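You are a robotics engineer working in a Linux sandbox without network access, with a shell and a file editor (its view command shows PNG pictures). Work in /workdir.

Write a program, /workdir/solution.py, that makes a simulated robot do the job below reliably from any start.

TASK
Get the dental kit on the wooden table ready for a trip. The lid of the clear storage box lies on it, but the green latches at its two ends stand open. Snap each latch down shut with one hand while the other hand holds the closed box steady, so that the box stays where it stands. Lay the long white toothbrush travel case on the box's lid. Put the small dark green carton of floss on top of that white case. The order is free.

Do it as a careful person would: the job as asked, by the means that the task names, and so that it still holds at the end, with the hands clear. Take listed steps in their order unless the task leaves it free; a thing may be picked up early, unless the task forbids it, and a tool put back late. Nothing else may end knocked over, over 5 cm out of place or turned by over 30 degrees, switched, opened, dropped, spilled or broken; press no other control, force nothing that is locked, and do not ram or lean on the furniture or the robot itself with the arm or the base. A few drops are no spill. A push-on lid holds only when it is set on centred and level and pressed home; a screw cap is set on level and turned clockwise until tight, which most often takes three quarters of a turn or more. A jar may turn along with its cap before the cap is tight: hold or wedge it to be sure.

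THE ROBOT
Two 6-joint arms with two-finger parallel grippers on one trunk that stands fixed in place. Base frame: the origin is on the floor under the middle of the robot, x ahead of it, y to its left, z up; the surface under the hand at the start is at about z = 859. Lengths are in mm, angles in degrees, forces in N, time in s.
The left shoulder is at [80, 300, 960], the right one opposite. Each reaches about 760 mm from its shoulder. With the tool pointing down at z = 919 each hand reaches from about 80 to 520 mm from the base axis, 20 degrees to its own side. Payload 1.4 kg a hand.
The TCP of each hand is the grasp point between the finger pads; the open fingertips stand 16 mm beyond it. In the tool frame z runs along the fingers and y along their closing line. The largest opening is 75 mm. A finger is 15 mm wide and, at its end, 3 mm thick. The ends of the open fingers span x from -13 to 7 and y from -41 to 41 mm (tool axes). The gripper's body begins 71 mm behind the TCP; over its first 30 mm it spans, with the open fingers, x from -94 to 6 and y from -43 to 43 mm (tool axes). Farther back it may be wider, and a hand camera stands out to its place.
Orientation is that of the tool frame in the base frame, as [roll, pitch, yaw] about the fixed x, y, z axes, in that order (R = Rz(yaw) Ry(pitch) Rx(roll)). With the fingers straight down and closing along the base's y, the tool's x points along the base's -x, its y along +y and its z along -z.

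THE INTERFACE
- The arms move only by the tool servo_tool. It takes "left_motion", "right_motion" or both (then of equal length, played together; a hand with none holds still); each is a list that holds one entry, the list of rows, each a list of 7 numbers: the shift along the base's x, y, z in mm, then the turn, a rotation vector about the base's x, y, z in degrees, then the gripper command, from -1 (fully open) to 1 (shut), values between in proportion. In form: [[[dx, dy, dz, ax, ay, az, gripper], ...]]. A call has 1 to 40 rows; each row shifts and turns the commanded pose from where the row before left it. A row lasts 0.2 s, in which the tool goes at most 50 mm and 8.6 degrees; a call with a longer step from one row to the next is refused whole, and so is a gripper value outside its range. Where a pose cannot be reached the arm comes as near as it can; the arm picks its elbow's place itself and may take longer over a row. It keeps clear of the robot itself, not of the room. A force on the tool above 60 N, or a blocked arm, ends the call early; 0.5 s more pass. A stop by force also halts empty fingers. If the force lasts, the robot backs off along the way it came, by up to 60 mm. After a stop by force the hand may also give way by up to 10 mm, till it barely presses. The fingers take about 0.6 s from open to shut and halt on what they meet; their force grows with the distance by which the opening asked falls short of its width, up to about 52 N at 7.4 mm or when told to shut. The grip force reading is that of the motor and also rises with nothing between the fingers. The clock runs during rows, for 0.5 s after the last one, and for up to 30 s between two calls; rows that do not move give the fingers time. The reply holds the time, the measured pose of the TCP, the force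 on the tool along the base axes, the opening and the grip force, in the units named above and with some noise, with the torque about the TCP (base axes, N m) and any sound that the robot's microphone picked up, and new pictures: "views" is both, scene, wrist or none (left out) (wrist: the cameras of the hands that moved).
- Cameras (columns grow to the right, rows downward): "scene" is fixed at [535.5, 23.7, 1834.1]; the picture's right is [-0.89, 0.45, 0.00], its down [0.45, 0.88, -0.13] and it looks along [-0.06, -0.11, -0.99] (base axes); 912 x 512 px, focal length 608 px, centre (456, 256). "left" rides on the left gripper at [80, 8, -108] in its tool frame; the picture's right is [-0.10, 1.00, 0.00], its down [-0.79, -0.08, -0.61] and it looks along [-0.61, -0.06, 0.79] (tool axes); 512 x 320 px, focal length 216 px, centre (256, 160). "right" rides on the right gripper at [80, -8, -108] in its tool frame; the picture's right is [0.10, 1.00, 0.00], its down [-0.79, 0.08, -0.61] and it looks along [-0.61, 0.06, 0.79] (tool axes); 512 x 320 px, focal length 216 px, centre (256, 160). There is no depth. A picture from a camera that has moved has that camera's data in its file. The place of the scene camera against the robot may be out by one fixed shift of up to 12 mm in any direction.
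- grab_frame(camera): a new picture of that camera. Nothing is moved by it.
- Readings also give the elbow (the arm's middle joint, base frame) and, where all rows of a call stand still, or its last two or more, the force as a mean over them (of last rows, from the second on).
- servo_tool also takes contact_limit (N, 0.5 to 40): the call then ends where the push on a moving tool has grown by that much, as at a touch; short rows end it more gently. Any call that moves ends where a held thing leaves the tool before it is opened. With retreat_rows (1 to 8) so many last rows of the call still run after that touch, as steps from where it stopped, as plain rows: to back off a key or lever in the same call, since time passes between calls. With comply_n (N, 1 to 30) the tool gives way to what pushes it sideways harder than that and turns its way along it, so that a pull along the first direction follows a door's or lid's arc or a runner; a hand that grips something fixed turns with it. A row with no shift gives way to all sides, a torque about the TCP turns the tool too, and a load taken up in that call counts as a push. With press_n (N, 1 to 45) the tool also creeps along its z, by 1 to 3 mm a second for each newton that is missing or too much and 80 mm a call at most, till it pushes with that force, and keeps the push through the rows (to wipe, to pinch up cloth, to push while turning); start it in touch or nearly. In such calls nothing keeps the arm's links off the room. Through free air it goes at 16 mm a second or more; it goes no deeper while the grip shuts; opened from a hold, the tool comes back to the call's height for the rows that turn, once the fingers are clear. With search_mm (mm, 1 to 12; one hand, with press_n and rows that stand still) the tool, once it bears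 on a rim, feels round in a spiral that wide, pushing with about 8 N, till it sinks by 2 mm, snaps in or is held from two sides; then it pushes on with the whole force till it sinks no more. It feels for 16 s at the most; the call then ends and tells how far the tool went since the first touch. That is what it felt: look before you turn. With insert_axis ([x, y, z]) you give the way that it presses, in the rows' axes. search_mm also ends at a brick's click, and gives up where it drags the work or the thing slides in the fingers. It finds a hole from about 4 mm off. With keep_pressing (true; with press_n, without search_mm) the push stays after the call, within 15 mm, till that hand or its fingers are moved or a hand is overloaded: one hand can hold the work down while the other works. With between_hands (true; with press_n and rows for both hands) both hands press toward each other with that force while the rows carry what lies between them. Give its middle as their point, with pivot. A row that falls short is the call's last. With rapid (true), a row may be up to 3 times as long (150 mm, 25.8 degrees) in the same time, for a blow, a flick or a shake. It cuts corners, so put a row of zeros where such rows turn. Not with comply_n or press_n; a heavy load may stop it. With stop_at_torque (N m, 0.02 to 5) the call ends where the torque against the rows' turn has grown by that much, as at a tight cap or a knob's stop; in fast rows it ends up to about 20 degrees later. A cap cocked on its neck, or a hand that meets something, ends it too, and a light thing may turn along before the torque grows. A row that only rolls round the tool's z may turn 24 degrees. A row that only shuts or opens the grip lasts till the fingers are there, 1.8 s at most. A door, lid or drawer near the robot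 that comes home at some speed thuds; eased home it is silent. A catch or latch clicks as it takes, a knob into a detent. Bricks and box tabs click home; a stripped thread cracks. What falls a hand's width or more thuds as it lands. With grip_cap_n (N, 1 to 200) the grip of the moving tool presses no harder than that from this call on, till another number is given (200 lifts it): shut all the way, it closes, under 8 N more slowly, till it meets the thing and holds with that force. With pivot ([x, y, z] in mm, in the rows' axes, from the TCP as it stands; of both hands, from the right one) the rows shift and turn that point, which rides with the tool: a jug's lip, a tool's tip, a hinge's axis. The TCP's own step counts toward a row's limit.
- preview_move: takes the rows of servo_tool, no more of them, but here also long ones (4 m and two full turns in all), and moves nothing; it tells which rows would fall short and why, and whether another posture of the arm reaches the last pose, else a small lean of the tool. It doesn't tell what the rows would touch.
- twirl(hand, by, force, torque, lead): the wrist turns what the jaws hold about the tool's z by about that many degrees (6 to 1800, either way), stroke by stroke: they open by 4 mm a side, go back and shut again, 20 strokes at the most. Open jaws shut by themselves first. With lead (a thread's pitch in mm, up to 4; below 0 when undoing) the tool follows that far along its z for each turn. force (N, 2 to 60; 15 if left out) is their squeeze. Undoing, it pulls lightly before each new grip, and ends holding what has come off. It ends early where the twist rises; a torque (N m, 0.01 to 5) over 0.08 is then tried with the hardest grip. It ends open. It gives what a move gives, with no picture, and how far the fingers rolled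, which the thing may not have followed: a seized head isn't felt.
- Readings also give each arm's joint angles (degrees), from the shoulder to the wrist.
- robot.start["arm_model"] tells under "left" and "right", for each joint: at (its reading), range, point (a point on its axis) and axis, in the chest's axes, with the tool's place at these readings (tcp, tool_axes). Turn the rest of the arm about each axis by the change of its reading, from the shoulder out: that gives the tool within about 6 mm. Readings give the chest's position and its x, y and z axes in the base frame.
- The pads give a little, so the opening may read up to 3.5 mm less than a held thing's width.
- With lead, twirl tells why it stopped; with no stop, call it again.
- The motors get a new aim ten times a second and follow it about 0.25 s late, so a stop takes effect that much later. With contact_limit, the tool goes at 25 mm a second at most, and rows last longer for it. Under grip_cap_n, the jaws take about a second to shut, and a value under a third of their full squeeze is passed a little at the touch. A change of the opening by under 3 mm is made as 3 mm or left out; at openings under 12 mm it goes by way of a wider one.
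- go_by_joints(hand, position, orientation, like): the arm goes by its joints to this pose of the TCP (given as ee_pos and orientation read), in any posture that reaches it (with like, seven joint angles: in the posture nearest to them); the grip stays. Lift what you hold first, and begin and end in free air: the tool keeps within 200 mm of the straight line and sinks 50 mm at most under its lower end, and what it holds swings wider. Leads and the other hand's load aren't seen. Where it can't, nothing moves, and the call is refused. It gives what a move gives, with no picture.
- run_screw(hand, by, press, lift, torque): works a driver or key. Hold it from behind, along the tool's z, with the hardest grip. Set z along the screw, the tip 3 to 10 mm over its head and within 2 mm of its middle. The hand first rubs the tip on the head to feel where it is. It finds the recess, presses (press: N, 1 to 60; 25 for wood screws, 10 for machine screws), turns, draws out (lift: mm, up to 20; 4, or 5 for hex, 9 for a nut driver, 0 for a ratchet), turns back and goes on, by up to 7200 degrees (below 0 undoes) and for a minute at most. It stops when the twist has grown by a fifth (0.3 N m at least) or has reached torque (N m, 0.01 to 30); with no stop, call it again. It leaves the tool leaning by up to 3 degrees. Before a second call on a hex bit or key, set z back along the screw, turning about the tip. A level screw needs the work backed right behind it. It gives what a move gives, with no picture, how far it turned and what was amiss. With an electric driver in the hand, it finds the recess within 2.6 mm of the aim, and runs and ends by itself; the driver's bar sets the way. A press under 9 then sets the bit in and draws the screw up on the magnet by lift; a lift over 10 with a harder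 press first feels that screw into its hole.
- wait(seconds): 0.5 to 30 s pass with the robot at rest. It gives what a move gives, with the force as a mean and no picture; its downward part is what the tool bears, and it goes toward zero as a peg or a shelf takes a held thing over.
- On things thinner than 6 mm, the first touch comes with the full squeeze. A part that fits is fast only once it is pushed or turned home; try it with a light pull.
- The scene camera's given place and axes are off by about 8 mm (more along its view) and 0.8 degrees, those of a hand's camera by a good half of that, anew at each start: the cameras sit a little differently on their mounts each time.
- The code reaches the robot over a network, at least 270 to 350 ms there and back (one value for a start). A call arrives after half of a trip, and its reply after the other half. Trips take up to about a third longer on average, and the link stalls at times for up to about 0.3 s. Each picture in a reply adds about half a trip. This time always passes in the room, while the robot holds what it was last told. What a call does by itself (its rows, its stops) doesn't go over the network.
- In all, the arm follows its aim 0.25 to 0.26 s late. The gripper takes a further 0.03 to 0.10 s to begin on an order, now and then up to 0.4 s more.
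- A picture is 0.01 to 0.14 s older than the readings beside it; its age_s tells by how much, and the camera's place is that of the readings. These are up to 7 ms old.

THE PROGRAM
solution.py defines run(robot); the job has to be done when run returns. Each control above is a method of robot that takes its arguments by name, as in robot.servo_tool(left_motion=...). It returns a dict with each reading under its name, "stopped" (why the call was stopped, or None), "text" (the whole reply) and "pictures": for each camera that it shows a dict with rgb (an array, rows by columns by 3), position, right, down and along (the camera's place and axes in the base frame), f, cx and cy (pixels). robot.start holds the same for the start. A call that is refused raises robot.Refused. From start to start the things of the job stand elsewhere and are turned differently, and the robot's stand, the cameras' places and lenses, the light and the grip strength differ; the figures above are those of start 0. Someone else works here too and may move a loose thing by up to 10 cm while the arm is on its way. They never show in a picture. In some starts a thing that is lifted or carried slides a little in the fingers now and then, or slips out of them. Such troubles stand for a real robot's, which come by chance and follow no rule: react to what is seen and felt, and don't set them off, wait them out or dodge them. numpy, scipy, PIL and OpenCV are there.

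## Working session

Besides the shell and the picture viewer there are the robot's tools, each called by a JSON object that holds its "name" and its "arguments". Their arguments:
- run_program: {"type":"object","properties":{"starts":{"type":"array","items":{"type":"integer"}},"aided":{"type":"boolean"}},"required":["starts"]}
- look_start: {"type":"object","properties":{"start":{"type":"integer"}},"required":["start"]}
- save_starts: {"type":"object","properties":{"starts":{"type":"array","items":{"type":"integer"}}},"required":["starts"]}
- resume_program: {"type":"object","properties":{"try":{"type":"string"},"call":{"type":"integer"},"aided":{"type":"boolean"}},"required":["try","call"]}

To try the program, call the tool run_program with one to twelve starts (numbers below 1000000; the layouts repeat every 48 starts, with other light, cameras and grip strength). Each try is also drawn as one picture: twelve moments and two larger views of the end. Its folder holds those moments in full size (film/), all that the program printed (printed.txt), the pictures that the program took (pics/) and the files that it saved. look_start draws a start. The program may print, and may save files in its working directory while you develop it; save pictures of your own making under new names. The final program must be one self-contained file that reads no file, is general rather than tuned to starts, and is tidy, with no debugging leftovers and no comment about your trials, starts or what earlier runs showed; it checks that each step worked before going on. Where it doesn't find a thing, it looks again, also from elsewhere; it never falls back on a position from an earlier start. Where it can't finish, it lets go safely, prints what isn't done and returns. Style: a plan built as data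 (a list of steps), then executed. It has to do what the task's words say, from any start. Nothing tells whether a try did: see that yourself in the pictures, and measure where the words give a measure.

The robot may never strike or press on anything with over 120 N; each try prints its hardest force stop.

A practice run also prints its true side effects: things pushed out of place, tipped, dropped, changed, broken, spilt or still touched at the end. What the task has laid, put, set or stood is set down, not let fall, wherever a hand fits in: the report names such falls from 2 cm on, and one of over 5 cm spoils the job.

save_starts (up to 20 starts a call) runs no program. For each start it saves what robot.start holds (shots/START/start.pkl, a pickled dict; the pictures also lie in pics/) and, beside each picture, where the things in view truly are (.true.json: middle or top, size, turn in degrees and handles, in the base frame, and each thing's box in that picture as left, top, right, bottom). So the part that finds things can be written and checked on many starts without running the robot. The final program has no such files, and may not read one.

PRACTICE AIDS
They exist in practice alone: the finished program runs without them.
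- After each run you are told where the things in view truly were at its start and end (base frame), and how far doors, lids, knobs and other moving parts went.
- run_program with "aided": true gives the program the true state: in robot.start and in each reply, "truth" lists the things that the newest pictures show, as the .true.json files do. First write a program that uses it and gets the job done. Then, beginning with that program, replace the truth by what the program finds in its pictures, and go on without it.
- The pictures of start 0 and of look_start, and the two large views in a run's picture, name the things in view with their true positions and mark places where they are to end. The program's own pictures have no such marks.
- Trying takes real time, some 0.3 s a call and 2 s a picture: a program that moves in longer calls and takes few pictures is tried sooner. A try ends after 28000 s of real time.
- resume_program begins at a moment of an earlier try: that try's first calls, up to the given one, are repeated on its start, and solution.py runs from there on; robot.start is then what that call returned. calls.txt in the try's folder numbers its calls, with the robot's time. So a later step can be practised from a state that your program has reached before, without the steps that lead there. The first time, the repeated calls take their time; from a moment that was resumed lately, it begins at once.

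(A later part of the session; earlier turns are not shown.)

```bash
cd /workdir && cat src/a_geom.py src/c_motion.py
```

```text
"""Get the dental kit ready: shut both latches, lay the case on the lid, put the floss on the case.

One Kalman filter holds the places and sizes of the things together with the errors of the cameras
and the joints; it is fed by the outlines seen in the pictures. Hand poses are chosen by a search
over reach and clearance. Forces are made by commanding the soft joints beyond where they stand.
Units: mm, degrees, N.
"""
import re
from contextlib import suppress
from copy import deepcopy
from dataclasses import dataclass, field
from itertools import product, takewhile

import cv2
import numpy as np
from scipy.spatial.distance import cdist
from scipy.spatial.transform import Rotation

PLAN = [
    dict(step="survey", goal="find the things"),
    dict(step="shut_latch", goal="snap the first latch shut", args=("latch A",)),
    dict(step="shut_latch", goal="snap the second latch shut", args=("latch B",)),
    dict(step="put", goal="lay the toothbrush case on the lid", args=("case", "box")),
    dict(step="put", goal="put the floss on the case", args=("floss", "case")),
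    dict(step="withdraw", goal="take the hands clear and check the result"),
]
ATTEMPTS, PASSES = 4, 2                               # of a step in a row, and through the plan

X, Y, Z = np.eye(3)
DOWN = np.diag([-1.0, 1.0, -1.0])
HANDS = ("left", "right")
OTHER = dict(left="right", right="left")

# First guesses (width, length, height), which the pictures then correct.
SIZES = dict(box=(160, 262, 81), lozenges=(24, 49.5, 41.5), floss=(29, 44, 19.3),
             case=(50.5, 194, 33), tester=(62, 89, 22))
TABLE_HEIGHT = 859
RAISED = dict(case=("box",), floss=("box", "case"))   # what a thing may lie on, besides the table
LEEWAY = dict(box=(38, 30, 200), case=(0, 55, 200))   # for what is set on a thing: across, along, turn
CARRIED, FRAIL = ("case", "floss"), ("floss",)
GRIP_FORCE, PINCH_FORCE, NO_CAP = dict(case=16, floss=4), 2, 200
SPARE_OPENING = dict(case=26, floss=20)
ASKEW = dict(case=11, floss=5)                        # by which a held thing may seem too wide
DETENT_PUSHES = (4, 6, 9)                             # on an open latch, one after the other till it gives
# On a folded latch till it clicks: the force, and the share of the widest lead that it may take.
# The first one lasts; the robot itself ends the last one.
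PUSHES = ((8, 0.65), (18, 1), (26, 1), (33, 1), (40, 1), (46, 1), (52, 1.35))
HOLD_FORCE = 48                                       # of the other hand on the lid
TABLE_GRIP, PAD_GRIP = 0.19, 0.54                     # sideways force that they surely bear, for each N downward
PUSH_DEPTHS = (20, 23)                                # below its hinge, for a level and for an upright finger
LATCH_END = {"latch A": 1, "latch B": -1}
HINGE_INSET = (3.4, 4.0)                              # from the lid's end and from its top
LATCH_PLATE = ((-38.7, -2.5, 5), (38.7, 26.5, 8.5))   # of an open latch, from its hinge's middle

# Sections of a finger in the tool frame: z, back x, front x, thickness.
FINGER = np.array([(16, -4.8, 5.9, 2), (8, -9.9, 5.6, 3.8), (0, -16.3, 5.3, 5.6), (-8, -22.1, 5, 7),
                   (-17, -28.4, 4.8, 10.2), (-26, -34.9, 4.7, 14.2), (-36, -43, 4.6, 18.5),
                   (-46, -60, 4.5, 22.8), (-58, -90, 5, 24)])
PARKED = np.array([-27, -15, 106, 72, 90, 0.0])       # joint angles of an arm that is out of the way
LOOKOUTS = [(500, 220), (520, -220), (650, 150), (680, -150), (420, 60), (420, -60), (520, 380), (520, -400)]
STIFFNESS = np.array([80, 80, 80, 10, 10, 10])        # of the joints, N m per radian
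WIDEST_LEAD = (265, 54, 29.2)                         # of a command: shift, turn, one joint; more counts as blocked


class Trouble(Exception):
    """A step has not worked."""


# ---------------------------------------------------------------- geometry

def norm(v):
    return np.linalg.norm(v, axis=-1)


def unit(v):
    return v / (norm(v)[..., None] + 1e-9)


def over(value, limit=0):
    return np.maximum(value - limit, 0)


def ramp(value, zero, one):
    return np.clip((value - zero) / (one - zero), 0, 1)


def rot(axis, degrees):
    """Rotation matrices about one unit axis."""
    angle, cross = np.radians(degrees)[..., None, None], np.cross(np.eye(3), axis)
    return np.eye(3) + np.sin(angle) * cross + (1 - np.cos(angle)) * (cross @ cross)


def spin(vector):
    """Rotation matrices of rotation vectors."""
    return Rotation.from_rotvec(np.radians(vector)).as_matrix()


def heading(v):
    return np.degrees(np.arctan2(v[..., 1], v[..., 0]))


def apply(axes, v):
    return (axes @ v[..., None])[..., 0]


def placed(points, origin, axes):
    """Points given in a frame, in that frame's parent."""
    return origin[..., None, :] + points @ np.swapaxes(axes, -1, -2)


def corners(low, high):
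    return np.array([[x, y, z] for x in (low[0], high[0]) for y in (low[1], high[1])
                     for z in (low[2], high[2])], float)


def rounded_bar():
    """The toothbrush case at unit size: a rounded section and chamfered ends."""
    angle = np.radians(np.arange(7.5, 360, 15))
    x, z = (np.sign(v) * abs(v) ** (2 / 3.5) for v in (np.cos(angle), np.sin(angle)))
    return np.concatenate([np.c_[x * width, np.full(len(x), end * length), 0.5 + z * height] for end in (1, -1)
                           for width, length, height in ((0.5, 0.487, 0.5), (0.45, 0.5, 0.42))])


BRICK = corners((-0.5, -0.5, 0), (0.5, 0.5, 1))
BAR = rounded_bar()


def block_distance(points, block):
    """Signed distance of points from a block, given as (middle of its foot, axes, size)."""
    origin, axes, size = block
    beyond = abs((points - origin) @ axes - Z * size / 2) - size / 2
    return norm(over(beyond)) + np.minimum(beyond.max(-1), 0)


def fingertip(finger):
    """In the tool frame: the tip of the shut fingers (0) or of one of the open ones (1, -1)."""
    return np.array([0.5, 38.5 * finger, 14])


def hand_balls(opening):
    """Groups of balls (x, y, z, radius) in the tool frame: two fingers, body, camera."""
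    z, back, front, thick = FINGER.T
    radius = thick / 2
    fingers = [np.concatenate([np.c_[x, side * (opening / 2 + radius), z - 1, radius]
                               for x in (back + radius, front - radius)]) for side in (1, -1)]
    reach = max(opening / 2 + 12, 30)
    body = [(x, y, -76, 20) for x in (-8, -44, -80) for y in (-reach, 0, reach)] + [(-44, 0, -125, 38)]
    camera = [(15, 0, -122, 18), (50, 0, -122, 18), (88, 0, -119, 29)]
    return fingers + [np.array(body, float), np.array(camera, float)]


def minimise(cost, centre, spread, count=1500, rounds=8):
    """Random search that breeds the best rows of parameters; returns the best row and its cost."""
    rng = np.random.default_rng(0)
    centre, spread = np.array(centre, float), np.array(spread, float)
    rows = np.vstack([centre, centre + spread * rng.uniform(-1, 1, (count, len(centre)))])
    costs = cost(rows)
    for k in range(rounds):
        best = np.argsort(costs)[:max(2, count // 60 >> k)]
        new = rows[rng.choice(best, count // 4)]
        new = new + rng.normal(size=new.shape) * spread * 0.2 * 0.68 ** k
        new = np.clip(new, centre - spread, centre + spread)
        rows, costs = np.vstack([rows[best], new]), np.r_[costs[best], cost(new)]
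    return rows[costs.argmin()], costs.min()


class Arm:
    """Kinematics of one arm; all methods take stacks of joint angles or poses."""
    SHOULDER, UPPER, FOREARM, DROP = 20, 264, np.array([245, 0, 60.0]), 74
    TOOL = np.array([44, 0, 166.3])

    def __init__(self, hand, start):
        model = start["arm_model"][hand]
        points = np.array(model["point"]) + start["chest position"]
        self.side = 1 if hand == "right" else -1
        self.base = np.r_[points[0, :2], points[1, 2]]
        self.low, self.high = np.delete(model["range"], 2, 0).T
        self.straight = np.degrees(np.arctan2(self.FOREARM[2], self.FOREARM[0]))
        self.low[2] = self.straight + 8

    def chain(self, q):
        """Shoulder, elbow, wrist joint, wrist centre and tool axes."""
        swing = rot(Z, self.side * q[..., 0])
        upper, fore, wrist = (swing @ rot(Y, q[..., 1:2 + k].sum(-1) - 90 * k) for k in range(3))
        shoulder = self.base + swing @ X * self.SHOULDER
        elbow = shoulder + upper @ Z * self.UPPER
        joint = elbow + fore @ self.FOREARM
        axes = wrist @ rot(X, self.side * (90 - q[..., 4])) @ rot(Z, -self.side * q[..., 5]) @ DOWN
        return shoulder, elbow, joint, joint - wrist @ Z * self.DROP, axes

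    def pose(self, q):
        *_, centre, axes = self.chain(q)
        return centre + axes @ self.TOOL, axes

    def solve(self, tcp, axes):
        """Joint angles of a pose; beyond reach the elbow's angle goes on falling below its limit."""
        centre = tcp - axes @ self.TOOL - self.base
        swing = heading(centre)
        wrist = rot(Z, -swing) @ axes @ DOWN
        pitch = np.arctan2(wrist[..., 0, 2], wrist[..., 2, 2])
        lean, roll = np.arcsin(np.clip(wrist[..., 1, 2], -1, 1)), np.arctan2(wrist[..., 1, 0], wrist[..., 1, 1])
        out = norm(centre[..., :2]) + self.DROP * np.sin(pitch) - self.SHOULDER
        up = centre[..., 2] + self.DROP * np.cos(pitch)
        upper, fore = self.UPPER, norm(self.FOREARM)
        cosine = (out ** 2 + up ** 2 - upper ** 2 - fore ** 2) / (2 * upper * fore)
        bend = np.arccos(np.clip(cosine, -1, 1)) - 2 * over(cosine, 1)
        lift = np.arctan2(out, up) - np.arctan2(fore * np.sin(bend), upper + fore * np.cos(bend))
        lift, bend, pitch, lean, roll = np.degrees(np.broadcast_arrays(lift, bend, pitch, lean, roll))
        bend = bend + self.straight
        return np.stack([self.side * swing, lift, bend, pitch - lift - bend + 180,
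                         90 + self.side * lean, -self.side * roll], -1)

    def within_reach(self, q):
        """Joint angles that come as near as may be to those of a pose beyond reach."""
        return q + over(self.low[2] - 2 - q[..., 2:3]) * [0, -0.5, 1, -0.5, 0, 0]

    def pushing(self, q, tip, force):
        """The command under which a fingertip that is held at q pushes with this force."""
        tcp, axes = self.pose(q[..., None, :] + np.vstack([np.zeros(6), 0.01 * np.eye(6)]))
        tip = tcp + axes @ tip
        torque = (tip[..., 1:, :] - tip[..., :1, :]) @ force / np.radians(0.01) / 1000
        return q + np.degrees(torque / STIFFNESS)

    def wind_up(self, q, tip, force):
        """The share of the widest allowed lead that this push takes."""
        command = self.pushing(q, tip, force)
        (tcp, axes), (aim, aim_axes) = self.pose(q), self.pose(command)
        turn = np.degrees(np.arccos(np.clip(((axes * aim_axes).sum((-1, -2)) - 1) / 2, -1, 1)))
        return (np.stack([norm(aim - tcp), turn, abs(command - q).max(-1)], -1) / WIDEST_LEAD).max(-1)

    def balls(self, q, hand):
        """Centres and radii of the hand's balls, followed by those along the arm."""
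        shoulder, elbow, joint, centre, axes = self.chain(q)
        across = rot(Z, self.side * q[..., 0]) @ Y
        motor, arch = 64 * np.cross(across, unit(joint - centre)), 20 * np.cross(unit(joint - elbow), across)
        links = [centre, centre + motor, joint + 0.8 * motor, joint, *np.linspace(joint, elbow, 5)[1:4] + arch,
                 elbow, (elbow + shoulder) / 2]
        tool = placed(hand[:, :3], centre + axes @ self.TOOL, axes)
        return np.concatenate([tool, np.stack(links, -2)], -2), np.r_[hand[:, 3], 44, 40, 36, 46, 40, 42, 52, 55, 45]


# ---------------------------------------------------------------- choosing poses

ROUGH_HAND = np.array([(0, 0, 4, 14), (-12, 0, -22, 28), (-22, 0, -66, 40), (-68, 36, -66, 34), (-68, -36, -66, 34),
                       (-44, 0, -122, 38), (40, 0, -122, 20), (88, 0, -119, 28)], float)
ELBOW_ROOM = np.r_[np.zeros(len(ROUGH_HAND) + 4), 10, 20, 30, 30, 20]   # which the robot keeps free of the other arm
TRUNK = np.array([20.0, 0, 700]), np.eye(3), np.array([240.0, 900, 220])
FIRM_PUSH, FIRM_HOLD = (0, -32, -6.4), (0, 19, -44)    # the forces that poses are chosen for, in a hinge's axes
TIP_HALF = np.array([5.3, 1.5, 2])     # half the size of a fingertip
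PICK_BACKOFF = (90, 35, 0)      # along the fingers: the far look, the near look, the grasp


def leaning(rows):
    """Tool axes from rows of (lean about x, lean about y, roll)."""
    return spin(rows[..., :3] * [1, 1, 0]) @ rot(Z, rows[..., 2]) @ DOWN


@dataclass
class Latching:
    """How the hands share the work on a latch."""
    latch: str
    pusher: str
    holder: str
    finger: int                 # 0 for both together, 1 or -1 for one of the open ones
    push: np.ndarray            # the pusher's leaning and its shift along the hinge
    hold: np.ndarray            # the holder's leaning and its place from the hinge


class Planner:
    """Chooses true joint angles that reach a goal with room to spare."""

    def __init__(self, world):
        self.world, self.arms = world, world.arms
        self.wariness = 0       # further room between the arms

    def strain(self, hand, q, margin=8):
        """Cost of coming near the joints' limits."""
        arm, reading = self.arms[hand], q - self.world.joint_error(hand)
        left = np.minimum(reading - arm.low, arm.high - reading)
        return (0.1 * over(margin - left) ** 2 + 20 * over(-left)).sum(-1)

    def gaps(self, hand, q, balls, but=()):
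        """The arm's distance from the table, from the robot's trunk and from each thing."""
        centres, radii = self.arms[hand].balls(q, balls)
        distances = [centres[..., 2] - self.world.top("table")]
        distances += [block_distance(centres, block) for block in (TRUNK, *self.world.obstacles(but).values())]
        return np.stack([(distance - radii).min(-1) for distance in distances], -1)

    def arm_gap(self, hand, q, other_q):
        own, own_radii = self.arms[hand].balls(q, ROUGH_HAND)
        other, radii = self.arms[OTHER[hand]].balls(other_q, ROUGH_HAND)
        between = cdist(own.reshape(-1, 3), other.reshape(-1, 3)) - np.resize(radii + ELBOW_ROOM, other.size // 3)
        return (between.min(-1).reshape(own.shape[:-1]) - own_radii - ELBOW_ROOM).min(-1) - self.wariness

    def crowding(self, hand, q, balls, but=()):
        """Cost of a working pose near the table or near things; the fingertips may go nearer than the rest."""
        tips = balls[:, 2] > -20
        near, rest = self.gaps(hand, q, balls[tips], but), self.gaps(hand, q, balls[~tips], but)
        return (over(9 - near[..., 1:]) ** 2).sum(-1) + 0.5 * (over(12 - rest) ** 2).sum(-1)

    def load(self, hand, opening):
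        """The balls of a hand together with points over what it holds."""
        balls = hand_balls(opening)
        for name, thing in self.world.things.items():
            if thing.support == hand:
                origin, axes, size = self.world.block(name)
                points = np.vstack([BRICK * size * [1, share, 1] for share in (0.15, 0.45, 0.75, 1)])
< truncated lines 308-400 >
...om_latch)
        return (self.strain(hand, q).max(-1) + 0.2 * self.strain(hand, arm.pushing(q[:, -1], tip, force), 3)
                + 100 * over(arm.wind_up(q[:, -1], tip, force), 0.7) ** 2
                + 3 * over(too_near).max(-1) ** 2 + 15 * (1 + tool[:, 2, 2])
                + self.crowding(hand, q[:, -1], balls, ("box", latch)))

    def latch_push(self, hand, latch, finger, other_q):
        """The best way for this finger to push a latch, leaving room for the other arm: cost and row."""
        force = self.world.hinge(latch)[1] @ FIRM_PUSH

        def cost(rows):
            q = self.latch_stroke(hand, latch, finger, rows)
            return (self.touch_cost(hand, latch, finger, q, force) + (rows[:, 3] / 12) ** 2 + 5 * abs(finger)
                    + 0.15 * over(50 - self.arm_gap(hand, q[:, ::5], other_q)).max(-1))

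        return minimise(cost, np.zeros(4), [85, 85, 180, 24], 3000, 10)[::-1]

    def box_hold(self, hand, latch, line, other_q, other_aim):
        """The best way to hold the box against a push at this place along the hinge: cost and row.
        The other arm goes through other_q and is commanded as far as other_aim."""
        force = self.world.hinge(latch)[1] @ FIRM_HOLD

        def cost(rows):
            q = self.lid_touch(hand, latch, rows)
            aim, up = self.arms[hand].pushing(q[:, -1], fingertip(0), force), leaning(rows)[:, 2]
            return (self.touch_cost(hand, latch, 0, q, force) + 0.02 * over(20 - self.arm_gap(hand, aim, other_aim)) ** 2
                    + 0.3 * over(30 - self.arm_gap(hand, q[:, ::2], other_q)).max(-1) ** 2
                    + 1000 * (over(abs(up[:, 1]), 0.4) ** 2 + over(-up[:, 0], 0.1) ** 2)    # both pads' ends are to bear
                    + ((rows[:, 3] - line) / 12) ** 2 + ((rows[:, 4] + 165) / 30) ** 2)

        return minimise(cost, [0, 0, 0, 0, -155], [65, 65, 180, 50, 65], 3000)[::-1]

    def latching(self, latch):
        """The best way to share a latch between the hands."""
        force, ways = self.world.hinge(latch)[1] @ FIRM_PUSH, []
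        for pusher, holder in OTHER.items():
            unhindered = self.lid_touch(holder, latch, self.box_hold(holder, latch, 0, PARKED, PARKED)[1])[-1]
            (cost, push), finger = min(((self.latch_push(pusher, latch, finger, unhindered), finger)
                                        for finger in (0, 1, -1)), key=lambda way: way[0][0])
            stroke = self.latch_stroke(pusher, latch, finger, push)
            aim = self.arms[pusher].pushing(stroke[-1], fingertip(finger), force)
            hold_cost, hold = self.box_hold(holder, latch, push[3], stroke[[0, 2, -1]], aim)
            ways.append((cost + 0.5 * hold_cost, Latching(latch, pusher, holder, finger, push, hold)))
        return min(ways, key=lambda way: way[0])[1]

    def setting_down(self, hand, target, grip, rows, heights, tilt=0):
        """Joint angles that hold a thing at these heights over a target, its far side tilted up by so much.
        grip: the thing's foot and axes in the tool frame; rows: (across, along, turn) on the target."""
        origin, axes, size = self.world.block(target)
        tool = rot(Z, heading(axes[:, 0]) + rows[..., 2]) @ np.swapaxes(grip[1], -1, -2)
        tool = rot(unit(np.cross(origin - self.arms[hand].base, Z)), tilt) @ tool
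        tcp = origin + rows[..., :2] @ axes.T[:2] + size[2] * Z - apply(tool, grip[0])
        return self.arms[hand].solve(tcp[..., None, :] + np.outer(heights, Z), tool[..., None, :, :])

    def setting_cost(self, hand, name, target, grip, rows, balls):
        q = self.setting_down(hand, target, grip, rows, (30, 0))
        cost = self.strain(hand, q).max(-1) + self.crowding(hand, q[:, 1], balls[balls[:, 2] < -20], (name,))
        askew = abs((rows[:, 2] + 90) % 180 - 90)
        if target != "box":
            return cost + (askew / 25) ** 2 + (rows[:, 1] / 15) ** 2
        origin, axes, _ = self.world.block(target)
        from_other = norm((origin + rows[:, :2] @ axes.T[:2] - self.arms[OTHER[hand]].base)[:, :2])
        return (cost + (askew / 12) ** 2 + (rows[:, 0] / 10) ** 2 + (rows[:, 1] / 10) ** 2
                + (over(from_other, 540) / 20) ** 2)

    def setting(self, hand, name, target):
        """The best row for setting down what the hand holds."""
        origin, axes, size = self.world.block(name)
        balls = np.vstack(hand_balls(min(abs(axes[1]) @ size + 20, 75)))
        return minimise(lambda rows: self.setting_cost(hand, name, target, (origin, axes), rows, balls),
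                        [0, 0, 0], LEEWAY[target], 1000)[0]

    def lowering(self, hand, name, target, row, heights):
        """Joint angles that hold what is in the hand over its target, as level as the arm's reach allows."""
        tilts = np.arange(0, 12, 0.5)
        ways = self.setting_down(hand, target, self.world.block(name), row, heights, tilts)
        return ways[np.argmin(self.strain(hand, ways).max(-1) + tilts ** 2 / 2)]

    def grip(self, name, quarter, rows):
        """A thing's foot and axes in the tool frame, and the opening that goes round it.
        rows: (tilt about the closing line, roll and turn against the thing, shift along the gripped faces)."""
        size = self.world.block(name)[2]
        tool = rot(Z, 90 * quarter + rows[..., 2]) @ rot(X, rows[..., 1]) @ rot(Y, rows[..., 0]) @ DOWN
        opening = min(size[1 - quarter % 2] + SPARE_OPENING[name], 75)
        height = 4.5 + 5.5 * abs(tool[..., 2, 0]) + over(opening / 2 * abs(tool[..., 2, 1]), 2.5)
        middle = rows[..., 3:4] * rot(Z, 90 * quarter)[:, 0] + size[2] / 2 * Z
        tip = middle + tool[..., 2] * ((height - size[2] / 2) / tool[..., 2, 2])[..., None]
        axes = np.swapaxes(tool, -1, -2)
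        return (FINGER[0, 0] * Z - apply(axes, tip), axes), opening

    def taking(self, hand, name, grip):
        """Joint angles that approach a thing and end with it at this place in the tool frame."""
        origin, axes, _ = self.world.block(name)
        tool = (axes @ np.swapaxes(grip[1], -1, -2))[..., None, :, :]
        return self.arms[hand].solve(origin - apply(tool, grip[0][..., None, :] + np.outer(PICK_BACKOFF, Z)), tool)

    def transfer(self, hand, name, target, quarter):
        """The best grasp from one side that also lets the hand set the thing on its target: cost and row."""
        length = self.world.block(name)[2][quarter % 2]

        def cost(rows):
            grip, opening = self.grip(name, quarter, rows)
            balls, q = np.vstack(hand_balls(opening)), self.taking(hand, name, grip)
            return (self.strain(hand, q).max(-1) + self.crowding(hand, q, balls, (name,)).max(-1)
                    + self.crowding(hand, q[:, 2], balls[balls[:, 2] < -70])
                    + self.setting_cost(hand, name, target, grip, rows[:, 4:], balls)
                    + ((rows[:, :4] / [18, 2, 3, length / 16]) ** 2).sum(-1) + opening / 2.5)

        def best(skew, handicap):
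            row, least = minimise(cost, np.zeros(7), [55, skew, skew, 0.3 * length, *LEEWAY[target]], 2400, 10)
            return least + handicap, row

        return min(best(0, 0), best(20, 25), key=lambda way: way[0]) if name in FRAIL else best(20, 0)


# ---------------------------------------------------------------- moving

class Body:
    """Drives the arms by joint angles; keeps the newest readings, and whether the last move made a click."""
    FRICTION = np.array([0.17, 0.73, 0.45, 0.32, 0.3, 0.24])    # degrees by which a moving joint trails

    def __init__(self, robot):
        self.robot, self.clicked = robot, False
        self.arms = {hand: Arm(hand, robot.start) for hand in HANDS}
        shots = self.read(robot.start)
        self.world = World(self.arms, shots)
        for hand in HANDS:
            self.world.observe(shots[hand])
        self.command, self.adrift = dict(self.joints), []
        self.aim = dict.fromkeys(HANDS, 75)
        self.lead = {hand: np.zeros(6) for hand in HANDS}

    def read(self, reply):
        self.joints = {hand: np.delete(np.array(reply[hand + "_joint angles"], float), 2) for hand in HANDS}
        self.openings = {hand: reply[hand + "_gripper_width"] for hand in HANDS}
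        self.squeezes = {hand: reply[hand + "_grasp_force"] for hand in HANDS}
        self.clicked |= any(line.startswith("heard") and "click" in line for line in reply["text"].splitlines())
        return {camera: Shot(camera, picture, self.joints, self.openings)
                for camera, picture in (reply.get("pictures") or {}).items()}

    def true(self, hand):
        return self.joints[hand] + self.world.joint_error(hand)

    def place(self, hand):
        return self.arms[hand].pose(self.true(hand))[0]

    def tip(self, hand, finger):
        tcp, axes = self.arms[hand].pose(self.true(hand))
        return tcp + axes @ fingertip(finger)

    def holds(self, hand):
        return self.openings[hand] > 8 and self.squeezes[hand] > 0.6

    def anchor(self, hand):
        """Rows are relative, so after a stop the commanded pose has to be made known again."""
        tcp, axes = self.arms[hand].pose(self.command[hand])
        angles = Rotation.from_matrix(axes).as_euler("xyz", degrees=True)
        try:
            reply = self.robot.go_by_joints(hand=hand, position=tcp.tolist(), orientation=angles.tolist(),
                                            like=np.insert(self.command[hand], 2, 0).tolist())
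        except self.robot.Refused:
            return
        self.read(reply)
        if reply["stopped"]:
            self.command[hand] = self.joints[hand]
        else:
            self.adrift.remove(hand)

    def drive(self, commands, step=30, rest=0, and_back=False, patience=3, **options):
        """Send the hands through lists of commanded joint angles, by at most step mm a row, and rest for some rows."""
        for hand in list(self.adrift):
            self.anchor(hand)
        self.clicked = False
        paths = {hand: np.vstack([self.command[hand], np.clip(path, self.arms[hand].low - [0, 0, 4, 0, 0, 0] + 0.5,
                                                              self.arms[hand].high - 0.5)])
                 for hand, path in commands.items()}

        def rows(hand, q):
            tcp, axes = self.arms[hand].pose(q)
            turns = Rotation.from_matrix(axes[1:] @ np.swapaxes(axes[:-1], 1, 2)).as_rotvec()
            return np.c_[np.diff(tcp, axis=0), np.degrees(turns), np.full(len(turns), 1 - self.aim[hand] / 37.5)]

        def play(pieces):
            motions = {hand + "_motion": [rows(hand, q).tolist()] for hand, q in pieces.items()}
            reply = self.robot.servo_tool(**motions, **options)
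            return reply, self.read(reply)

        def along(path, marks):
            return np.stack([np.interp(marks, np.arange(len(path)), column) for column in path.T], -1)

        count = len(next(iter(paths.values())))
        marks = np.linspace(0, count - 1, 20 * count - 19)
        fine = np.array([rows(hand, along(path, marks)) for hand, path in paths.items()])
        need = np.maximum(norm(fine[..., :3]) / step, norm(fine[..., 3:6]) / min(7.5, step / 2)).max(0)
        run = np.r_[0, np.cumsum(need + 1e-9)]
        marks = np.interp(np.linspace(0, run[-1], int(run[-1]) + 2), run, marks)
        marks = np.r_[marks, [marks[-1]] * rest, marks[-2::-1] if and_back else []]
        for first in range(0, len(marks) - 1, 40):
            pieces = {hand: along(path, marks[first:first + 41]) for hand, path in paths.items()}
            reply, shots = play(pieces)
            short = re.search(r"out of reach\D*(\d*)", reply["text"])
            if short and and_back and not reply["stopped"]:     # the hands still press, and have to ease off together
                play({hand: q[int(short[1] or 1)::-1] for hand, q in pieces.items()})
            if reply["stopped"] or short:
                self.command.update({hand: self.joints[hand] for hand in paths})
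                self.adrift += [hand for hand in paths if hand not in self.adrift]
                if patience and "left the tool" in reply["text"] and all(map(self.holds, paths)):
                    # A light hold may seem lost for a moment: go on from here.
                    ahead = {hand: path[norm(path - self.joints[hand]).argmin():] for hand, path in paths.items()}
                    return self.drive(ahead, step, rest, patience=patience - 1, **options)
                raise Trouble(f"a move ended early ({reply['stopped'] or 'out of reach'})")
            self.command.update({hand: q[-1] for hand, q in pieces.items()})
        return shots

    def follow(self, hand, path, step=30, within=None):
        """Move through true joint angles, then correct till within so many mm."""
        arm, correction = self.arms[hand], 0
        path = arm.within_reach(np.atleast_2d(path) - self.world.joint_error(hand))
        for _ in range(3):
            commands, last = [], self.joints[hand]
            for q in path:
                moving = abs(q - last) > 0.08
                self.lead[hand] = lead = np.where(moving, np.sign(q - last) * self.FRICTION, self.lead[hand])
                commands += ([] if commands else [last + lead]) + [q + lead + correction]
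                last = np.where(moving, q, last)
            self.drive({hand: commands}, step, rest=1)
            if within is None or norm(arm.pose(path[-1])[0] - arm.pose(self.joints[hand])[0]) < within:
                return
            path, correction = path[-1:], correction + 0.5 * (path[-1] - self.joints[hand])

    def wind_up(self, hand, finger, force):
        return self.arms[hand].wind_up(self.joints[hand], fingertip(finger), force)

    def pressing(self, hand, finger, force, utmost=0.65):
        """The command under which a fingertip pushes on what it touches, within this share of the widest lead."""
        force = force / max(1, self.wind_up(hand, finger, force) / utmost)
        return {hand: [self.arms[hand].pushing(self.joints[hand], fingertip(finger), force)]}

    def fingers(self, hand, opening, **options):
        self.aim[hand] = min(opening, 75)
        self.drive({hand: [self.command[hand]]}, rest=3, **options)

    def pinch(self, hand, width):
        """Close the fingers on a frail thing, a millimetre farther each time, till they just hold it.
        They are exact only in moves of several millimetres, asked a little short of a whole number."""
        for _ in range(8):
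            self.fingers(hand, min(self.openings[hand], width + 2) + 7)
            with suppress(Trouble):     # so light a touch may come and go, which ends the call
                self.fingers(hand, self.openings[hand] - 7.7)
            if self.squeezes[hand] >= PINCH_FORCE:
                return

    def shoot(self, camera):
        hand = camera if camera in HANDS else HANDS[0]
        return self.drive({hand: [self.command[hand]]}, views="wrist" if camera in HANDS else "scene")[camera]
```

```bash
cd /workdir && sed -n 60,170p src/c_motion.py
```

```text
        return (over(9 - near[..., 1:]) ** 2).sum(-1) + 0.5 * (over(12 - rest) ** 2).sum(-1)

    def load(self, hand, opening):
        """The balls of a hand together with points over what it holds."""
        balls = hand_balls(opening)
        for name, thing in self.world.things.items():
            if thing.support == hand:
                origin, axes, size = self.world.block(name)
                points = np.vstack([BRICK * size * [1, share, 1] for share in (0.15, 0.45, 0.75, 1)])
                balls.append(np.c_[placed(points, origin, axes), np.zeros(len(points))])
        return np.vstack(balls)

    def route(self, hand, start, goal, opening, other_q):
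        """A smooth path of joint angles that keeps away from the things and from the other arm."""
        arm, balls = self.arms[hand], self.load(hand, opening)
        way, error = np.linspace(0, 1, 15)[:, None], self.world.joint_error(hand)
        line = start + (arm.within_reach(goal - error) + error - start) * way ** 2 * (3 - 2 * way)

        def paths(rows):
            return line + 3 * way * (1 - way) * ((1 - way) * rows[..., None, :6] + way * rows[..., None, 6:])

        def gaps(q):
            return np.concatenate([self.gaps(hand, q, balls), self.arm_gap(hand, q, other_q)[..., None]], -1)

        def cost(rows):
            q = paths(rows)
            length = norm(np.diff(arm.pose(q)[0], axis=-2)) + 2 * norm(np.diff(q, axis=-2))
            return (over(wanted - gaps(q)) ** 2).sum((-1, -2)) + self.strain(hand, q).sum(-1) + 0.5 * length.sum(-1)

        free, tcp = gaps(line), arm.pose(line)[0]
        wanted = np.minimum(32, np.minimum(*(free[k] + 0.35 * norm(tcp - tcp[k])[:, None] for k in (0, -1))))
        if (free > wanted - 3).all():
            return line
        path = paths(minimise(cost, np.zeros(12), np.tile([25, 35, 35, 35, 25, 25], 2), 240, 10)[0])
        if (gaps(path) < np.minimum(free[[0, -1]].min(0), 5) - 4).any():
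            raise Trouble(f"no free way for the {hand} hand")
        return path

    def getting_clear(self, hand, start, opening, room):
        """A short path that takes a hand, and what it holds, so far from the table and from all things."""
        arm, balls, way = self.arms[hand], self.load(hand, opening), np.linspace(0.25, 1, 4)[:, None]
        tcp, axes = arm.pose(start)
        wanted = room - over(room - self.gaps(hand, start, balls)) * (1 - way)

        def cost(ends):
            there, turned = arm.pose(ends)
            gaps = self.gaps(hand, start + (ends - start)[:, None] * way, balls)
            return ((over(wanted - gaps) ** 2).sum((1, 2)) + (norm((there - tcp) * [2, 2, 1]) / 6) ** 2
                    + 3000 * ((turned - axes) ** 2).sum((1, 2)) + 10 * self.strain(hand, ends))

        return start + (minimise(cost, start, np.full(6, 18), 800, 12)[0] - start) * way

    def view(self, hand, points, other_q, distance, seen_from=()):
        """A pose from which the hand's camera has these points in view, away from earlier viewpoints."""
        arm, (mount, mount_axes) = self.arms[hand], self.world.mounts[hand]

        def cost(q):
            tcp, axes = arm.pose(q)
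            eye = tcp + axes @ mount
            local = (points - eye[:, None]) @ axes @ mount_axes
            across, down = np.degrees([abs(np.arctan2(local[..., 0], local[..., 2])),
                                       np.arctan2(local[..., 1], local[..., 2])])
            hidden = over(across, 42) + over(abs(down), 30) + over(np.minimum(down + 9, 34 - across + 0.4 * down))
            sight = eye - points.mean(0)
            return ((hidden ** 2).mean(-1) + ((norm(sight) - distance) / 20) ** 2 + 40 * (1 - unit(sight)[:, 2])
                    + sum(over(160 - norm(eye - earlier)) ** 2 / 300 for earlier in seen_from) + self.strain(hand, q, 12)
                    + (over(65 - self.gaps(hand, q, self.load(hand, 75))) ** 2).sum(-1)
                    + over(60 - self.arm_gap(hand, q, other_q)) ** 2 + 15 * (1 + axes[:, 2, 2]) + (q[:, 5] / 50) ** 2)

        return minimise(cost, [20, 15, 85, 30, 90, 0], [45, 50, 55, 52, 45, 100])[0]

    def latch_stroke(self, hand, latch, finger, rows, depth=20, overshoot=0):
        """Joint angles that take a fingertip from above an open latch round with it till it is down.
        rows: leaning and shift along the hinge."""
        origin, axes = self.world.hinge(latch)
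        tool = leaning(rows)[..., None, :, :]
        way = np.array([(0, 16, 30), (0, 16, 30), (0, 17, 10), (0, 16.5, -6), (0, 14, 3 - depth),
                        (0, LATCH_PLATE[1][2] - overshoot, -depth)])
        tips = origin + (way + rows[..., None, 3:] * X) @ axes.T
        tips[..., :1, :] += 22 * (Z - tool[..., 2])
        corner = fingertip(finger) - TIP_HALF * np.tanh(4 * axes[:, 1] @ tool)
        return self.arms[hand].solve(tips - apply(tool, corner), tool)

    def lid_touch(self, hand, latch, rows):
        """Joint angles that bring the shut fingertips down on the lid; rows: leaning and place from the hinge."""
        origin, axes = self.world.hinge(latch)
        tool = leaning(rows)[..., None, :, :]
        tips = origin + rows[..., None, 3:] @ axes.T[:2] + np.outer(np.array([40, 18, 0]) + HINGE_INSET[1] + 3, Z)
        return self.arms[hand].solve(tips - tool @ fingertip(0), tool)

    def touch_cost(self, hand, latch, finger, q, force):
        """Cost of strokes q that end with a fingertip, and nothing else, pushing on the box."""
        arm, balls, tip = self.arms[hand], np.vstack(hand_balls(75 * abs(finger))), fingertip(finger)
        tcp, tool = arm.pose(q[:, -1])
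        centres = placed(balls[:, :3], tcp, tool)
        origin, axes, size = self.world.block("box")
        tub, lid = (origin, axes, size - 10 * Y), (origin + (size[2] - 11) * Z, axes, np.r_[size[:2] + [10, 0], 11])
        from_box = np.minimum(block_distance(centres, tub), block_distance(centres, lid)) - balls[:, 3]
        from_latch = block_distance(centres, self.world.plate(latch, 0)) - balls[:, 3]
        higher = centres[..., 2] - (tcp + tool @ tip)[:, 2:]
        too_near = np.maximum(np.minimum(0.12 * norm(balls[:, :3] - tip) - 1, 10) - from_box,
                              np.minimum(0.2 * higher - 0.5, 10) - from_latch)
        return (self.strain(hand, q).max(-1) + 0.2 * self.strain(hand, arm.pushing(q[:, -1], tip, force), 3)
                + 100 * over(arm.wind_up(q[:, -1], tip, force), 0.7) ** 2
                + 3 * over(too_near).max(-1) ** 2 + 15 * (1 + tool[:, 2, 2])
                + self.crowding(hand, q[:, -1], balls, ("box", latch)))

    def latch_push(self, hand, latch, finger, other_q):
        """The best way for this finger to push a latch, leaving room for the other arm: cost and row."""
        force = self.world.hinge(latch)[1] @ FIRM_PUSH
```

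```bash
cd /workdir && ls runs/076_start47 runs/076_start47/film; sed -n '/^shut_latch/,$p' runs/076_start47/log.txt | sed -n 1,200p | cut -c1-200 | tail -70
```

```text
runs/076_start47:
calls.txt
dbg.pkl
film
film.png
log.txt
pics
printed.txt
solution.py

runs/076_start47/film:
00_0s.png
01_16s.png
02_47s.png
03_66s.png
04_88s.png
05_105s.png
06_137s.png
07_166s.png
08_204s.png
09_228s.png
10_285s.png
11_308s.png
   20 observe #48 right [] [-2.1  3.   3.2] fi 98/74/0 bo!43/69/5 bo 70/75/6 bo!46/70/4 bo!48/75/4 bo!43/69/5 
   go left #49 err [-0.3  0.2  0.4] F [ 1.  -0.7  2.9]
   go right #52 err [ 1.3  0.1 -2.1] F [0.7 0.1 0.9]
   go right #53 err [ 4.6 -4.1  2.8] F [ 6.6  1.2 -0.2]
   go right #54 err [-0.  -0.8 -4.9] F [ 8.5  2.3 -0.9]
   force 0.19 [ 0 -8 -2] [  0   2 -29]
   push #55 [ 18.6  -3.  -26.3] [1 9 2] [  16.3 -185.8   -8.9] [ 0  0 26]
   force 0.19 [  0 -18  -4] [  0   9 -47]
   push #56 [ 18.9  -5.4 -27.1] [3 6 1] [  16.4 -186.9   -8.8] [ 0 -4 27]
   force 0.19 [  0 -26  -5] [  0  18 -44]
   push #57 [ 18.9  -6.2 -29.2] [ 5 -2  0] [  15.6 -187.4   -8.9] [ 2  0 27]
   force 0.24 [  0 -12  -2] [  0   2 -41]
   push #58 [ 19.   -6.7 -29.8] [-4 14  1] [  15.1 -188.2   -8.7] [ 2 -2 27]
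   force 0.24 [ -1 -31  -6] [  1  20 -43]
   push #59 [ 18.6  -8.3 -31.8] [3 3 0] [  15.4 -189.1   -8.3] [ 1 -3 26]
   force 0.24 [  0 -31  -6] [  1  21 -43]
   push #60 [ 18.4  -9.7 -33.9] [2 3 0] [  14.9 -190.2   -8.9] [ 2  0 29]
   force 0.24 [ -1 -31  -6] [  1  21 -43]
   push #61 [ 18.7 -10.1 -34.7] [ 6 -4  0] [  14.3 -191.2   -8.8] [ 1 -3 27]
   force 0.29 [  0 -14  -3] [  0   2 -42]
   push #62 [ 18.  -11.8 -35.8] [4 1 1] [  14.3 -191.8   -9. ] [ 0 -6 27]
   force 0.34 [  0 -16  -3] [  0   2 -43]
   push #63 [ 17.8 -12.2 -35.4] [0 7 1] [  14.2 -192.2   -8.5] [ 1  1 30]
   force 0.39 [  0 -19  -4] [  0   2 -43]
   push #64 [ 17.5 -13.9 -38.5] [2 6 1] [  14.  -193.    -8.5] [ 1 -2 31]
   force 0.44 [  0 -21  -4] [  0   2 -43]
   push #65 [ 17.7 -14.1 -37.9] [4 0 1] [  13.3 -194.5   -8.7] [ 0 -5 28]
   force 0.49 [  0 -24  -5] [  0   2 -43]
   push #66 [ 16.7 -20.2 -39.4] [1 3 0] [  13.2 -199.6   -8.8] [ 1 -1 32]
   force 0.49 [ -1 -42  -8] [  1  27 -39]
   push #67 [  6.4 -55.1 -52.1] [ 0  1 -1] [ -13.3 -164.3   -8.9] [ 0  4 24]
TROUBLE the hold on the box slips #67
   go right #69 err [ 0.1 -0.5  3. ] F [-8.  -2.1  0.1]
   go right #70 err [ 1.  -1.5 -3.9] F [ 3.6  1.2 -0.5]
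   go left #71 err [-0.8 -0.6 -0.6] F [ 0.   1.  -2.9]
make_safe () #71 cpu 24
   go left #73 err [ 0.   0.  -3.6] F [-2.1  0.5 -2.9]
   go right #74 err [ 0.2  0.7 -2.9] F [ 7.6  2.  -0.5]
shut_latch ('latch B',) #76 cpu 24
search ('box',) #76 cpu 24
   21 observe #77 scene [{'box', 'lozenges', 'case', 'tester', 'floss'}]  bo!8/0/0 bo 71/75/13 lo 88/81/0 lo 88/81/0 fl 70/84/0 fl 72/84/0 ca 93/92/0 ca 91/92/0 
   22 find #77 scene ['tester']  False
   plan latch B right left 0 [ 64.5 -16.1 -34.8  10.5] [  -6.7  -20.2   90.    10.1 -172.1]
   23 observe #80 right [['box']] [ 0.2  0.  -1.7] bo 86/95/11 bo 95/95/1 
   24 observe #83 left [] [ 0.9 -0.7 -1.8] bo 89/79/5 lo 96/83/5 
   go right #84 err [-0.7 -0.2 -0.1] F [-0.8 -0.4  1.7]
   25 observe #85 right [] [-3.4  4.3  0.8] bo 91/93/0 
   go left #86 err [-0.6 -0.  -1.2] F [ 0.3 -0.2  2.4]
   go right #90 err [ 0.4 -0.8 -2.6] F [ 4.2  2.  -2.9]
   go right #91 err [ 2.9 -1.1  6.7] F [2.1 0.3 1.9]
   go right #92 err [10.2 -7.1 -0.5] F [10.8  0.9 -0.7]
   force 0.19 [ 0 -8 -2] [  2   3 -31]
   push #93 [ 12.9  15.5 -19. ] [1 7 2] [  11.5 -180.1   -7.1] [ 0  2 28]
   force 0.19 [  0 -18  -4] [  3  11 -46]
   push #94 [ 12.8  15.1 -18.6] [ 6 -1  1] [  12.3 -181.    -7.6] [ 0 -1 27]
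   force 0.19 [  0 -26  -5] [  3  19 -44]
   push #95 [ 12.9  14.5 -19. ] [4 1 2] [  11.1 -181.8   -7.9] [ 0  0 28]
   force 0.24 [  0 -12  -2] [  3   2 -46]
   push #96 [ 13.1  14.  -18.6] [-2 10  1] [   9.8 -182.4   -8.4] [ 0  1 28]
   force 0.29 [  0 -14  -3] [  3   2 -46]
   push #97 [ 12.8  12.9 -19.4] [3 2 1] [  11.5 -182.9   -7.4] [-1  0 28]
   force 0.29 [  0 -33  -7] [  3  22 -42]
   #98 None ['heard: click']
   push #98 [ 12.5   8.9 -22.4] [4 0 1] [  11.9 -184.2   -7.9] [ 0  0 30]
   go right #100 err [ 0.6 -1.4  2.5] F [5.9 0.9 0.4]
   go right #101 err [ 0.6 -0.7 -1. ] F [ 6.   1.4 -0.7]
   go left #102 err [0.7 0.7 0.3] F [ 0.3 -0.2 -2. ]
   26 find #105 scene ['box']  bo 87/87/1 bo 87/37/13 True
   latches 11 -6
END #105 cpu 34
```

View /workdir/runs/076_start47/film.png

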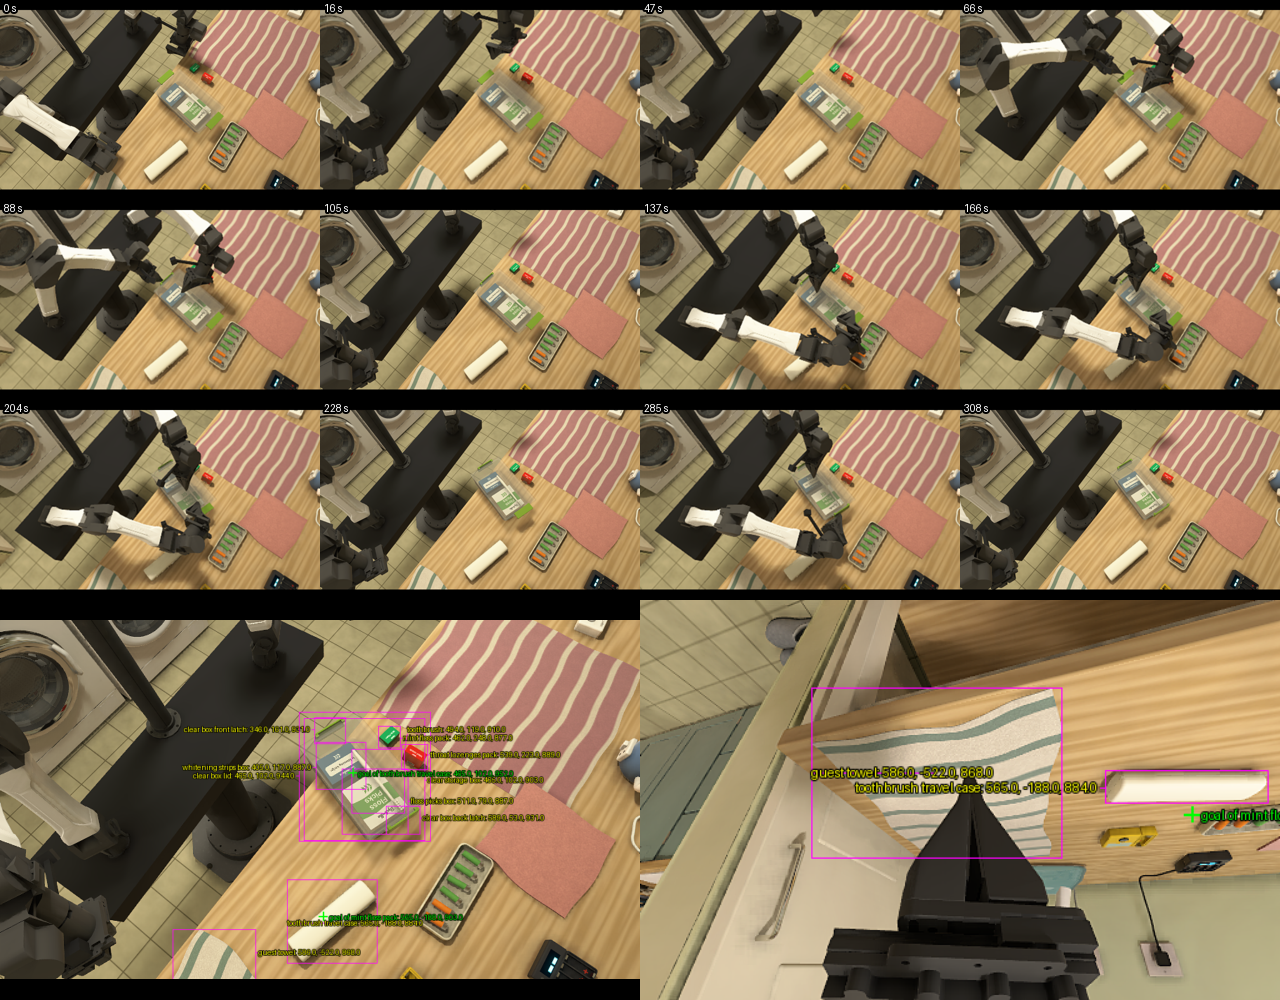

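```bash
cd /workdir && cat dev/hook.py; cat dev/t81.py; ls dev; sed -n 40,70p runs/076_start47/calls.txt | cut -c1-200; ls runs/076_start47/pics | tr '\n' ' '
```

```text
# ---- dev hook
import pickle, copy, time, traceback
_run=run
def run(robot):
    np.set_printoptions(suppress=True,precision=1,linewidth=250)
    L=open('log.txt','w'); D=[]; T={}; N=[0]; W=[None]; B=[None]; MV=[]
    def say(*a): print(*a,file=L,flush=True)
    def note(r):
        t=r.get('truth')
        if t:
            if isinstance(t,dict): t=t.get('things',t)
            T.update({x['name']:x for x in t})
        for p in (r.get('pictures') or {}).values(): p['call']=N[0]
    class Proxy:
        start=robot.start; Refused=robot.Refused
        def __getattr__(s,k):
            def f(**kw):
                r=getattr(robot,k)(**kw); N[0]+=1; note(r)
                ex=[l for l in r['text'].split('\n') if l.startswith('heard') or 'reach' in l or 'stopp' in l or 'itself' in l]
                if ex or r['stopped']: say('   #%d'%N[0],r['stopped'],ex)
                MV.append((N[0],kw,{k:v for k,v in r.items() if k not in('pictures','truth')}))
                return r
            return f
    note(robot.start)
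    def wrap(cls,name,before=None,after=None):
        f=getattr(cls,name)
        def g(s,*a,**k):
            if before: before(s,*a,**k)
            r=f(s,*a,**k)
            if after: after(r,s,*a,**k)
            return r
        setattr(cls,name,g)
    def meta(r,s,camera,picture,*a): s.meta={k:v for k,v in picture.items() if k!='rgb'}
    wrap(Shot,'__init__',None,meta)
    wrap(Body,'__init__',lambda s,*a:B.__setitem__(0,s))
    F=[]
    def snap(w): return w.mean.copy(),w.covariance.copy(),copy.deepcopy({k:vars(t) for k,t in w.things.items()})
    def pre(kind):
        def f(w,*a,**k):
            W[0]=w; F.clear(); sh=[x for x in a if isinstance(x,Shot)][0]
            D.append(dict(kind=kind,args=[x for x in a if x is not sh],kw=k,shot=(sh.camera,sh.meta,sh.joints,sh.openings),before=snap(w),truth=dict(T),mounts=w.mounts))
        return f
    def post(r,w,*a,**k):
        d=D[-1]; d['after']=snap(w); c=d['shot'][0]; j=''
        if c in HANDS: j=w.tool(c,d['shot'][2])[0]-w.tool(c,d['shot'][2],d['before'][0])[0]
        say('  ',len(D)-1,d['kind'],'#%d'%d['shot'][1]['call'],c,d['args'],j,*(F if d['kind']!='find' else sorted([f for f in F if '!' not in f],key=lambda f:int(f[3:].split('/')[0]))[-2:]),r if d['kind']=='find' else '')
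    wrap(World,'observe',pre('observe'),post); wrap(World,'find',pre('find'),post)
    wrap(World,'fit',None,lambda f,w,n,s,*a:f and F.append('%s%s%.0f/%.0f/%.0f'%(n[:2],' ' if f.good() else '!',f.share*100,f.cover*100,f.surprise)))
    for n in('survey','shut_latch','put','withdraw','make_safe','search','release'):
        if hasattr(Job,n): wrap(Job,n,lambda s,*a,n=n,**k:say(n,a,'#%d'%N[0],'cpu %.0f'%time.process_time()))
    wrap(Job,'check_held',lambda s,h,n:say('   width',s.body.openings[h],s.body.squeezes[h],'#%d'%N[0]))
    wrap(Planner,'transfer',None,lambda r,s,*a:r[0]<300 and say('   plan',a,round(r[0]),r[1]))
    wrap(Planner,'latching',None,lambda r,s,*a:say('   plan',*vars(r).values()))
    wrap(Trouble,'__init__',lambda s,*a:say('TROUBLE',*a,'#%d'%N[0]))
    def fol(r,s,h,path,step=30,within=None,free=True):
        if step<=18: say('   go',h,'#%d'%N[0],'err',s.arms[h].pose(s.true(h))[0]-s.arms[h].pose(np.atleast_2d(path)[-1])[0],'F',np.array(MV[-1][2][h+'_force']))
    wrap(Body,'follow',None,fol)
    WAY=[None]
    wrap(Job,'push_latch',lambda s,way,*a:say('   force %.2f'%a[2],*[(f@s.world.hinge(way.latch)[1]).round().astype(int) for f in s.latch_forces(way,*a)]))
    wrap(World,'find',None,lambda r,w,n,s:n=='box' and say('   latches',*[round(w.get(l)[0]) for l in LATCH_END]))
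    wrap(Body,'fingers',None,lambda r,s,h,o,grip_cap_n=0:grip_cap_n<200 and say('   fingers',round(o,1),s.openings[h],s.squeezes[h]))
    def sn(s,way): WAY[0]=way
    wrap(Job,'snap_latch',sn)
    def lv(s,way): WAY[0]=None
    wrap(Job,'leave_latch',lv)
    def rd(r,s,reply):
        way=WAY[0]
        if way:
            o,A=s.world.hinge(way.latch); out=[]
            for h,f in((way.pusher,way.finger),(way.holder,0)):
                p,R=s.world.tool(h,s.joints); out+=[(p+R@(fingertip(f)-(h==way.pusher)*TIP_HALF*np.tanh(4*A[:,1]@R))-o)@A,(np.array(reply[h+'_force'])@A).round().astype(int)]
            say('   push #%d'%N[0],*out)
    wrap(Body,'read',None,rd)
    try: _run(Proxy())
    except Exception: say(traceback.format_exc()); raise
    finally:
        say('END #%d'%N[0],'cpu %.0f'%time.process_time()); pickle.dump((D,MV,{k:v for k,v in robot.start.items() if k!='pictures'}),open('dbg.pkl','wb'))
from tk import *
for run in sys.argv[1:]:
    D,MV,S=dbg(run); last=None; o=[]
    for d in D:
        t=d['truth'][NAMES['box']]; v=(*t['centre'][:2],t['yaw'])
        if v!=last: o.append('#%d %s'%(d['shot'][1]['call'],np.array(v).astype(int))); last=v
    print(run,*o)
a1.py
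a2.py
a3.py
a4.py
col.py
col2.py
e1.py
e1.txt
e2.py
e3.py
e4.py
e5.py
e6.py
e7.py
e8.py
ed.py
final_072.py
fits.pkl
fits2.pkl
fl.pkl
geo.py
hook.py
lat.sh
lib0.py
m0.png
m1.png
m2.png
m3.png
m4.png
mk.sh
mock.py
mont.py
pu.sh
rep.py
replay.py
show.py
src_072
src_before_pinch
summ.py
summ2.py
t1.py
t10.py
t11.py
t110.pkl
t110.py
t111.py
t112.pkl
t112.py
t113.py
t114.py
t12.py
t13.py
t14.py
t15.py
t16.py
t17.py
t18.py
t19.py
t2.py
t20.py
t21.py
t22.py
t23.py
t24.py
t25.py
t26.py
t27.py
t28.py
t29.py
t3.py
t30.py
t31.py
t32.py
t33.py
t34.py
t4.py
t40.py
t41.py
t42.py
t43.py
t44.py
t45.py
t46.py
t5.py
t6.py
t60.py
t61.py
t62.py
t63.py
t64.py
t65.py
t7.py
t70.py
t71.py
t72.py
t73.py
t74.py
t75.py
t76.py
t77.py
t78.py
t79.py
t8.py
t80.py
t81.py
t82.py
t83.py
t84.py
t85.py
t86.py
t87.py
t88.py
t89.py
t9.py
t90.py
t91.py
t92.py
t93.py
t94.py
t95.py
t96.py
t97.py
t98.py
t99.py
tips.py
tk.py
v1.py
vis0.py
x1.py
x2.py
x3.py
x4.py
x5.py
x6.py
x7.py
z.png
40 116.0 s servo_tool
41 120.5 s servo_tool
42 122.5 s servo_tool
43 123.5 s servo_tool
44 125.4 s servo_tool
45 128.8 s servo_tool
46 129.8 s servo_tool
47 131.8 s servo_tool
48 132.8 s servo_tool
49 135.2 s servo_tool
50 137.0 s servo_tool
51 139.2 s servo_tool
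52 140.4 s servo_tool
53 143.4 s servo_tool
54 146.2 s servo_tool
55 148.6 s servo_tool
56 152.0 s servo_tool
57 156.8 s servo_tool
58 160.4 s servo_tool
59 165.8 s servo_tool
60 171.2 s servo_tool
61 176.6 s servo_tool
62 180.4 s servo_tool
63 184.4 s servo_tool
64 188.2 s servo_tool
65 192.4 s servo_tool
66 197.2 s servo_tool
67 203.8 s servo_tool
68 205.4 s servo_tool
69 207.4 s servo_tool
70 209.4 s servo_tool
000_left.json 000_left.png 000_right.json 000_right.png 000_scene.json 000_scene.png 006_scene.json 006_scene.png 009_left.json 009_left.png 011_left.json 011_left.png 016_right.json 016_right.png 018_right.json 018_right.png 025_right.json 025_right.png 029_left.json 029_left.png 031_right.json 031_right.png 053_scene.json 053_scene.png 059_right.json 059_right.png 062_left.json 062_left.png 065_right.json 065_right.png 103_scene.json 103_scene.png 107_right.json 107_right.png 110_left.json 110_left.png 112_right.json 112_right.png 136_scene.json 136_scene.png 
```

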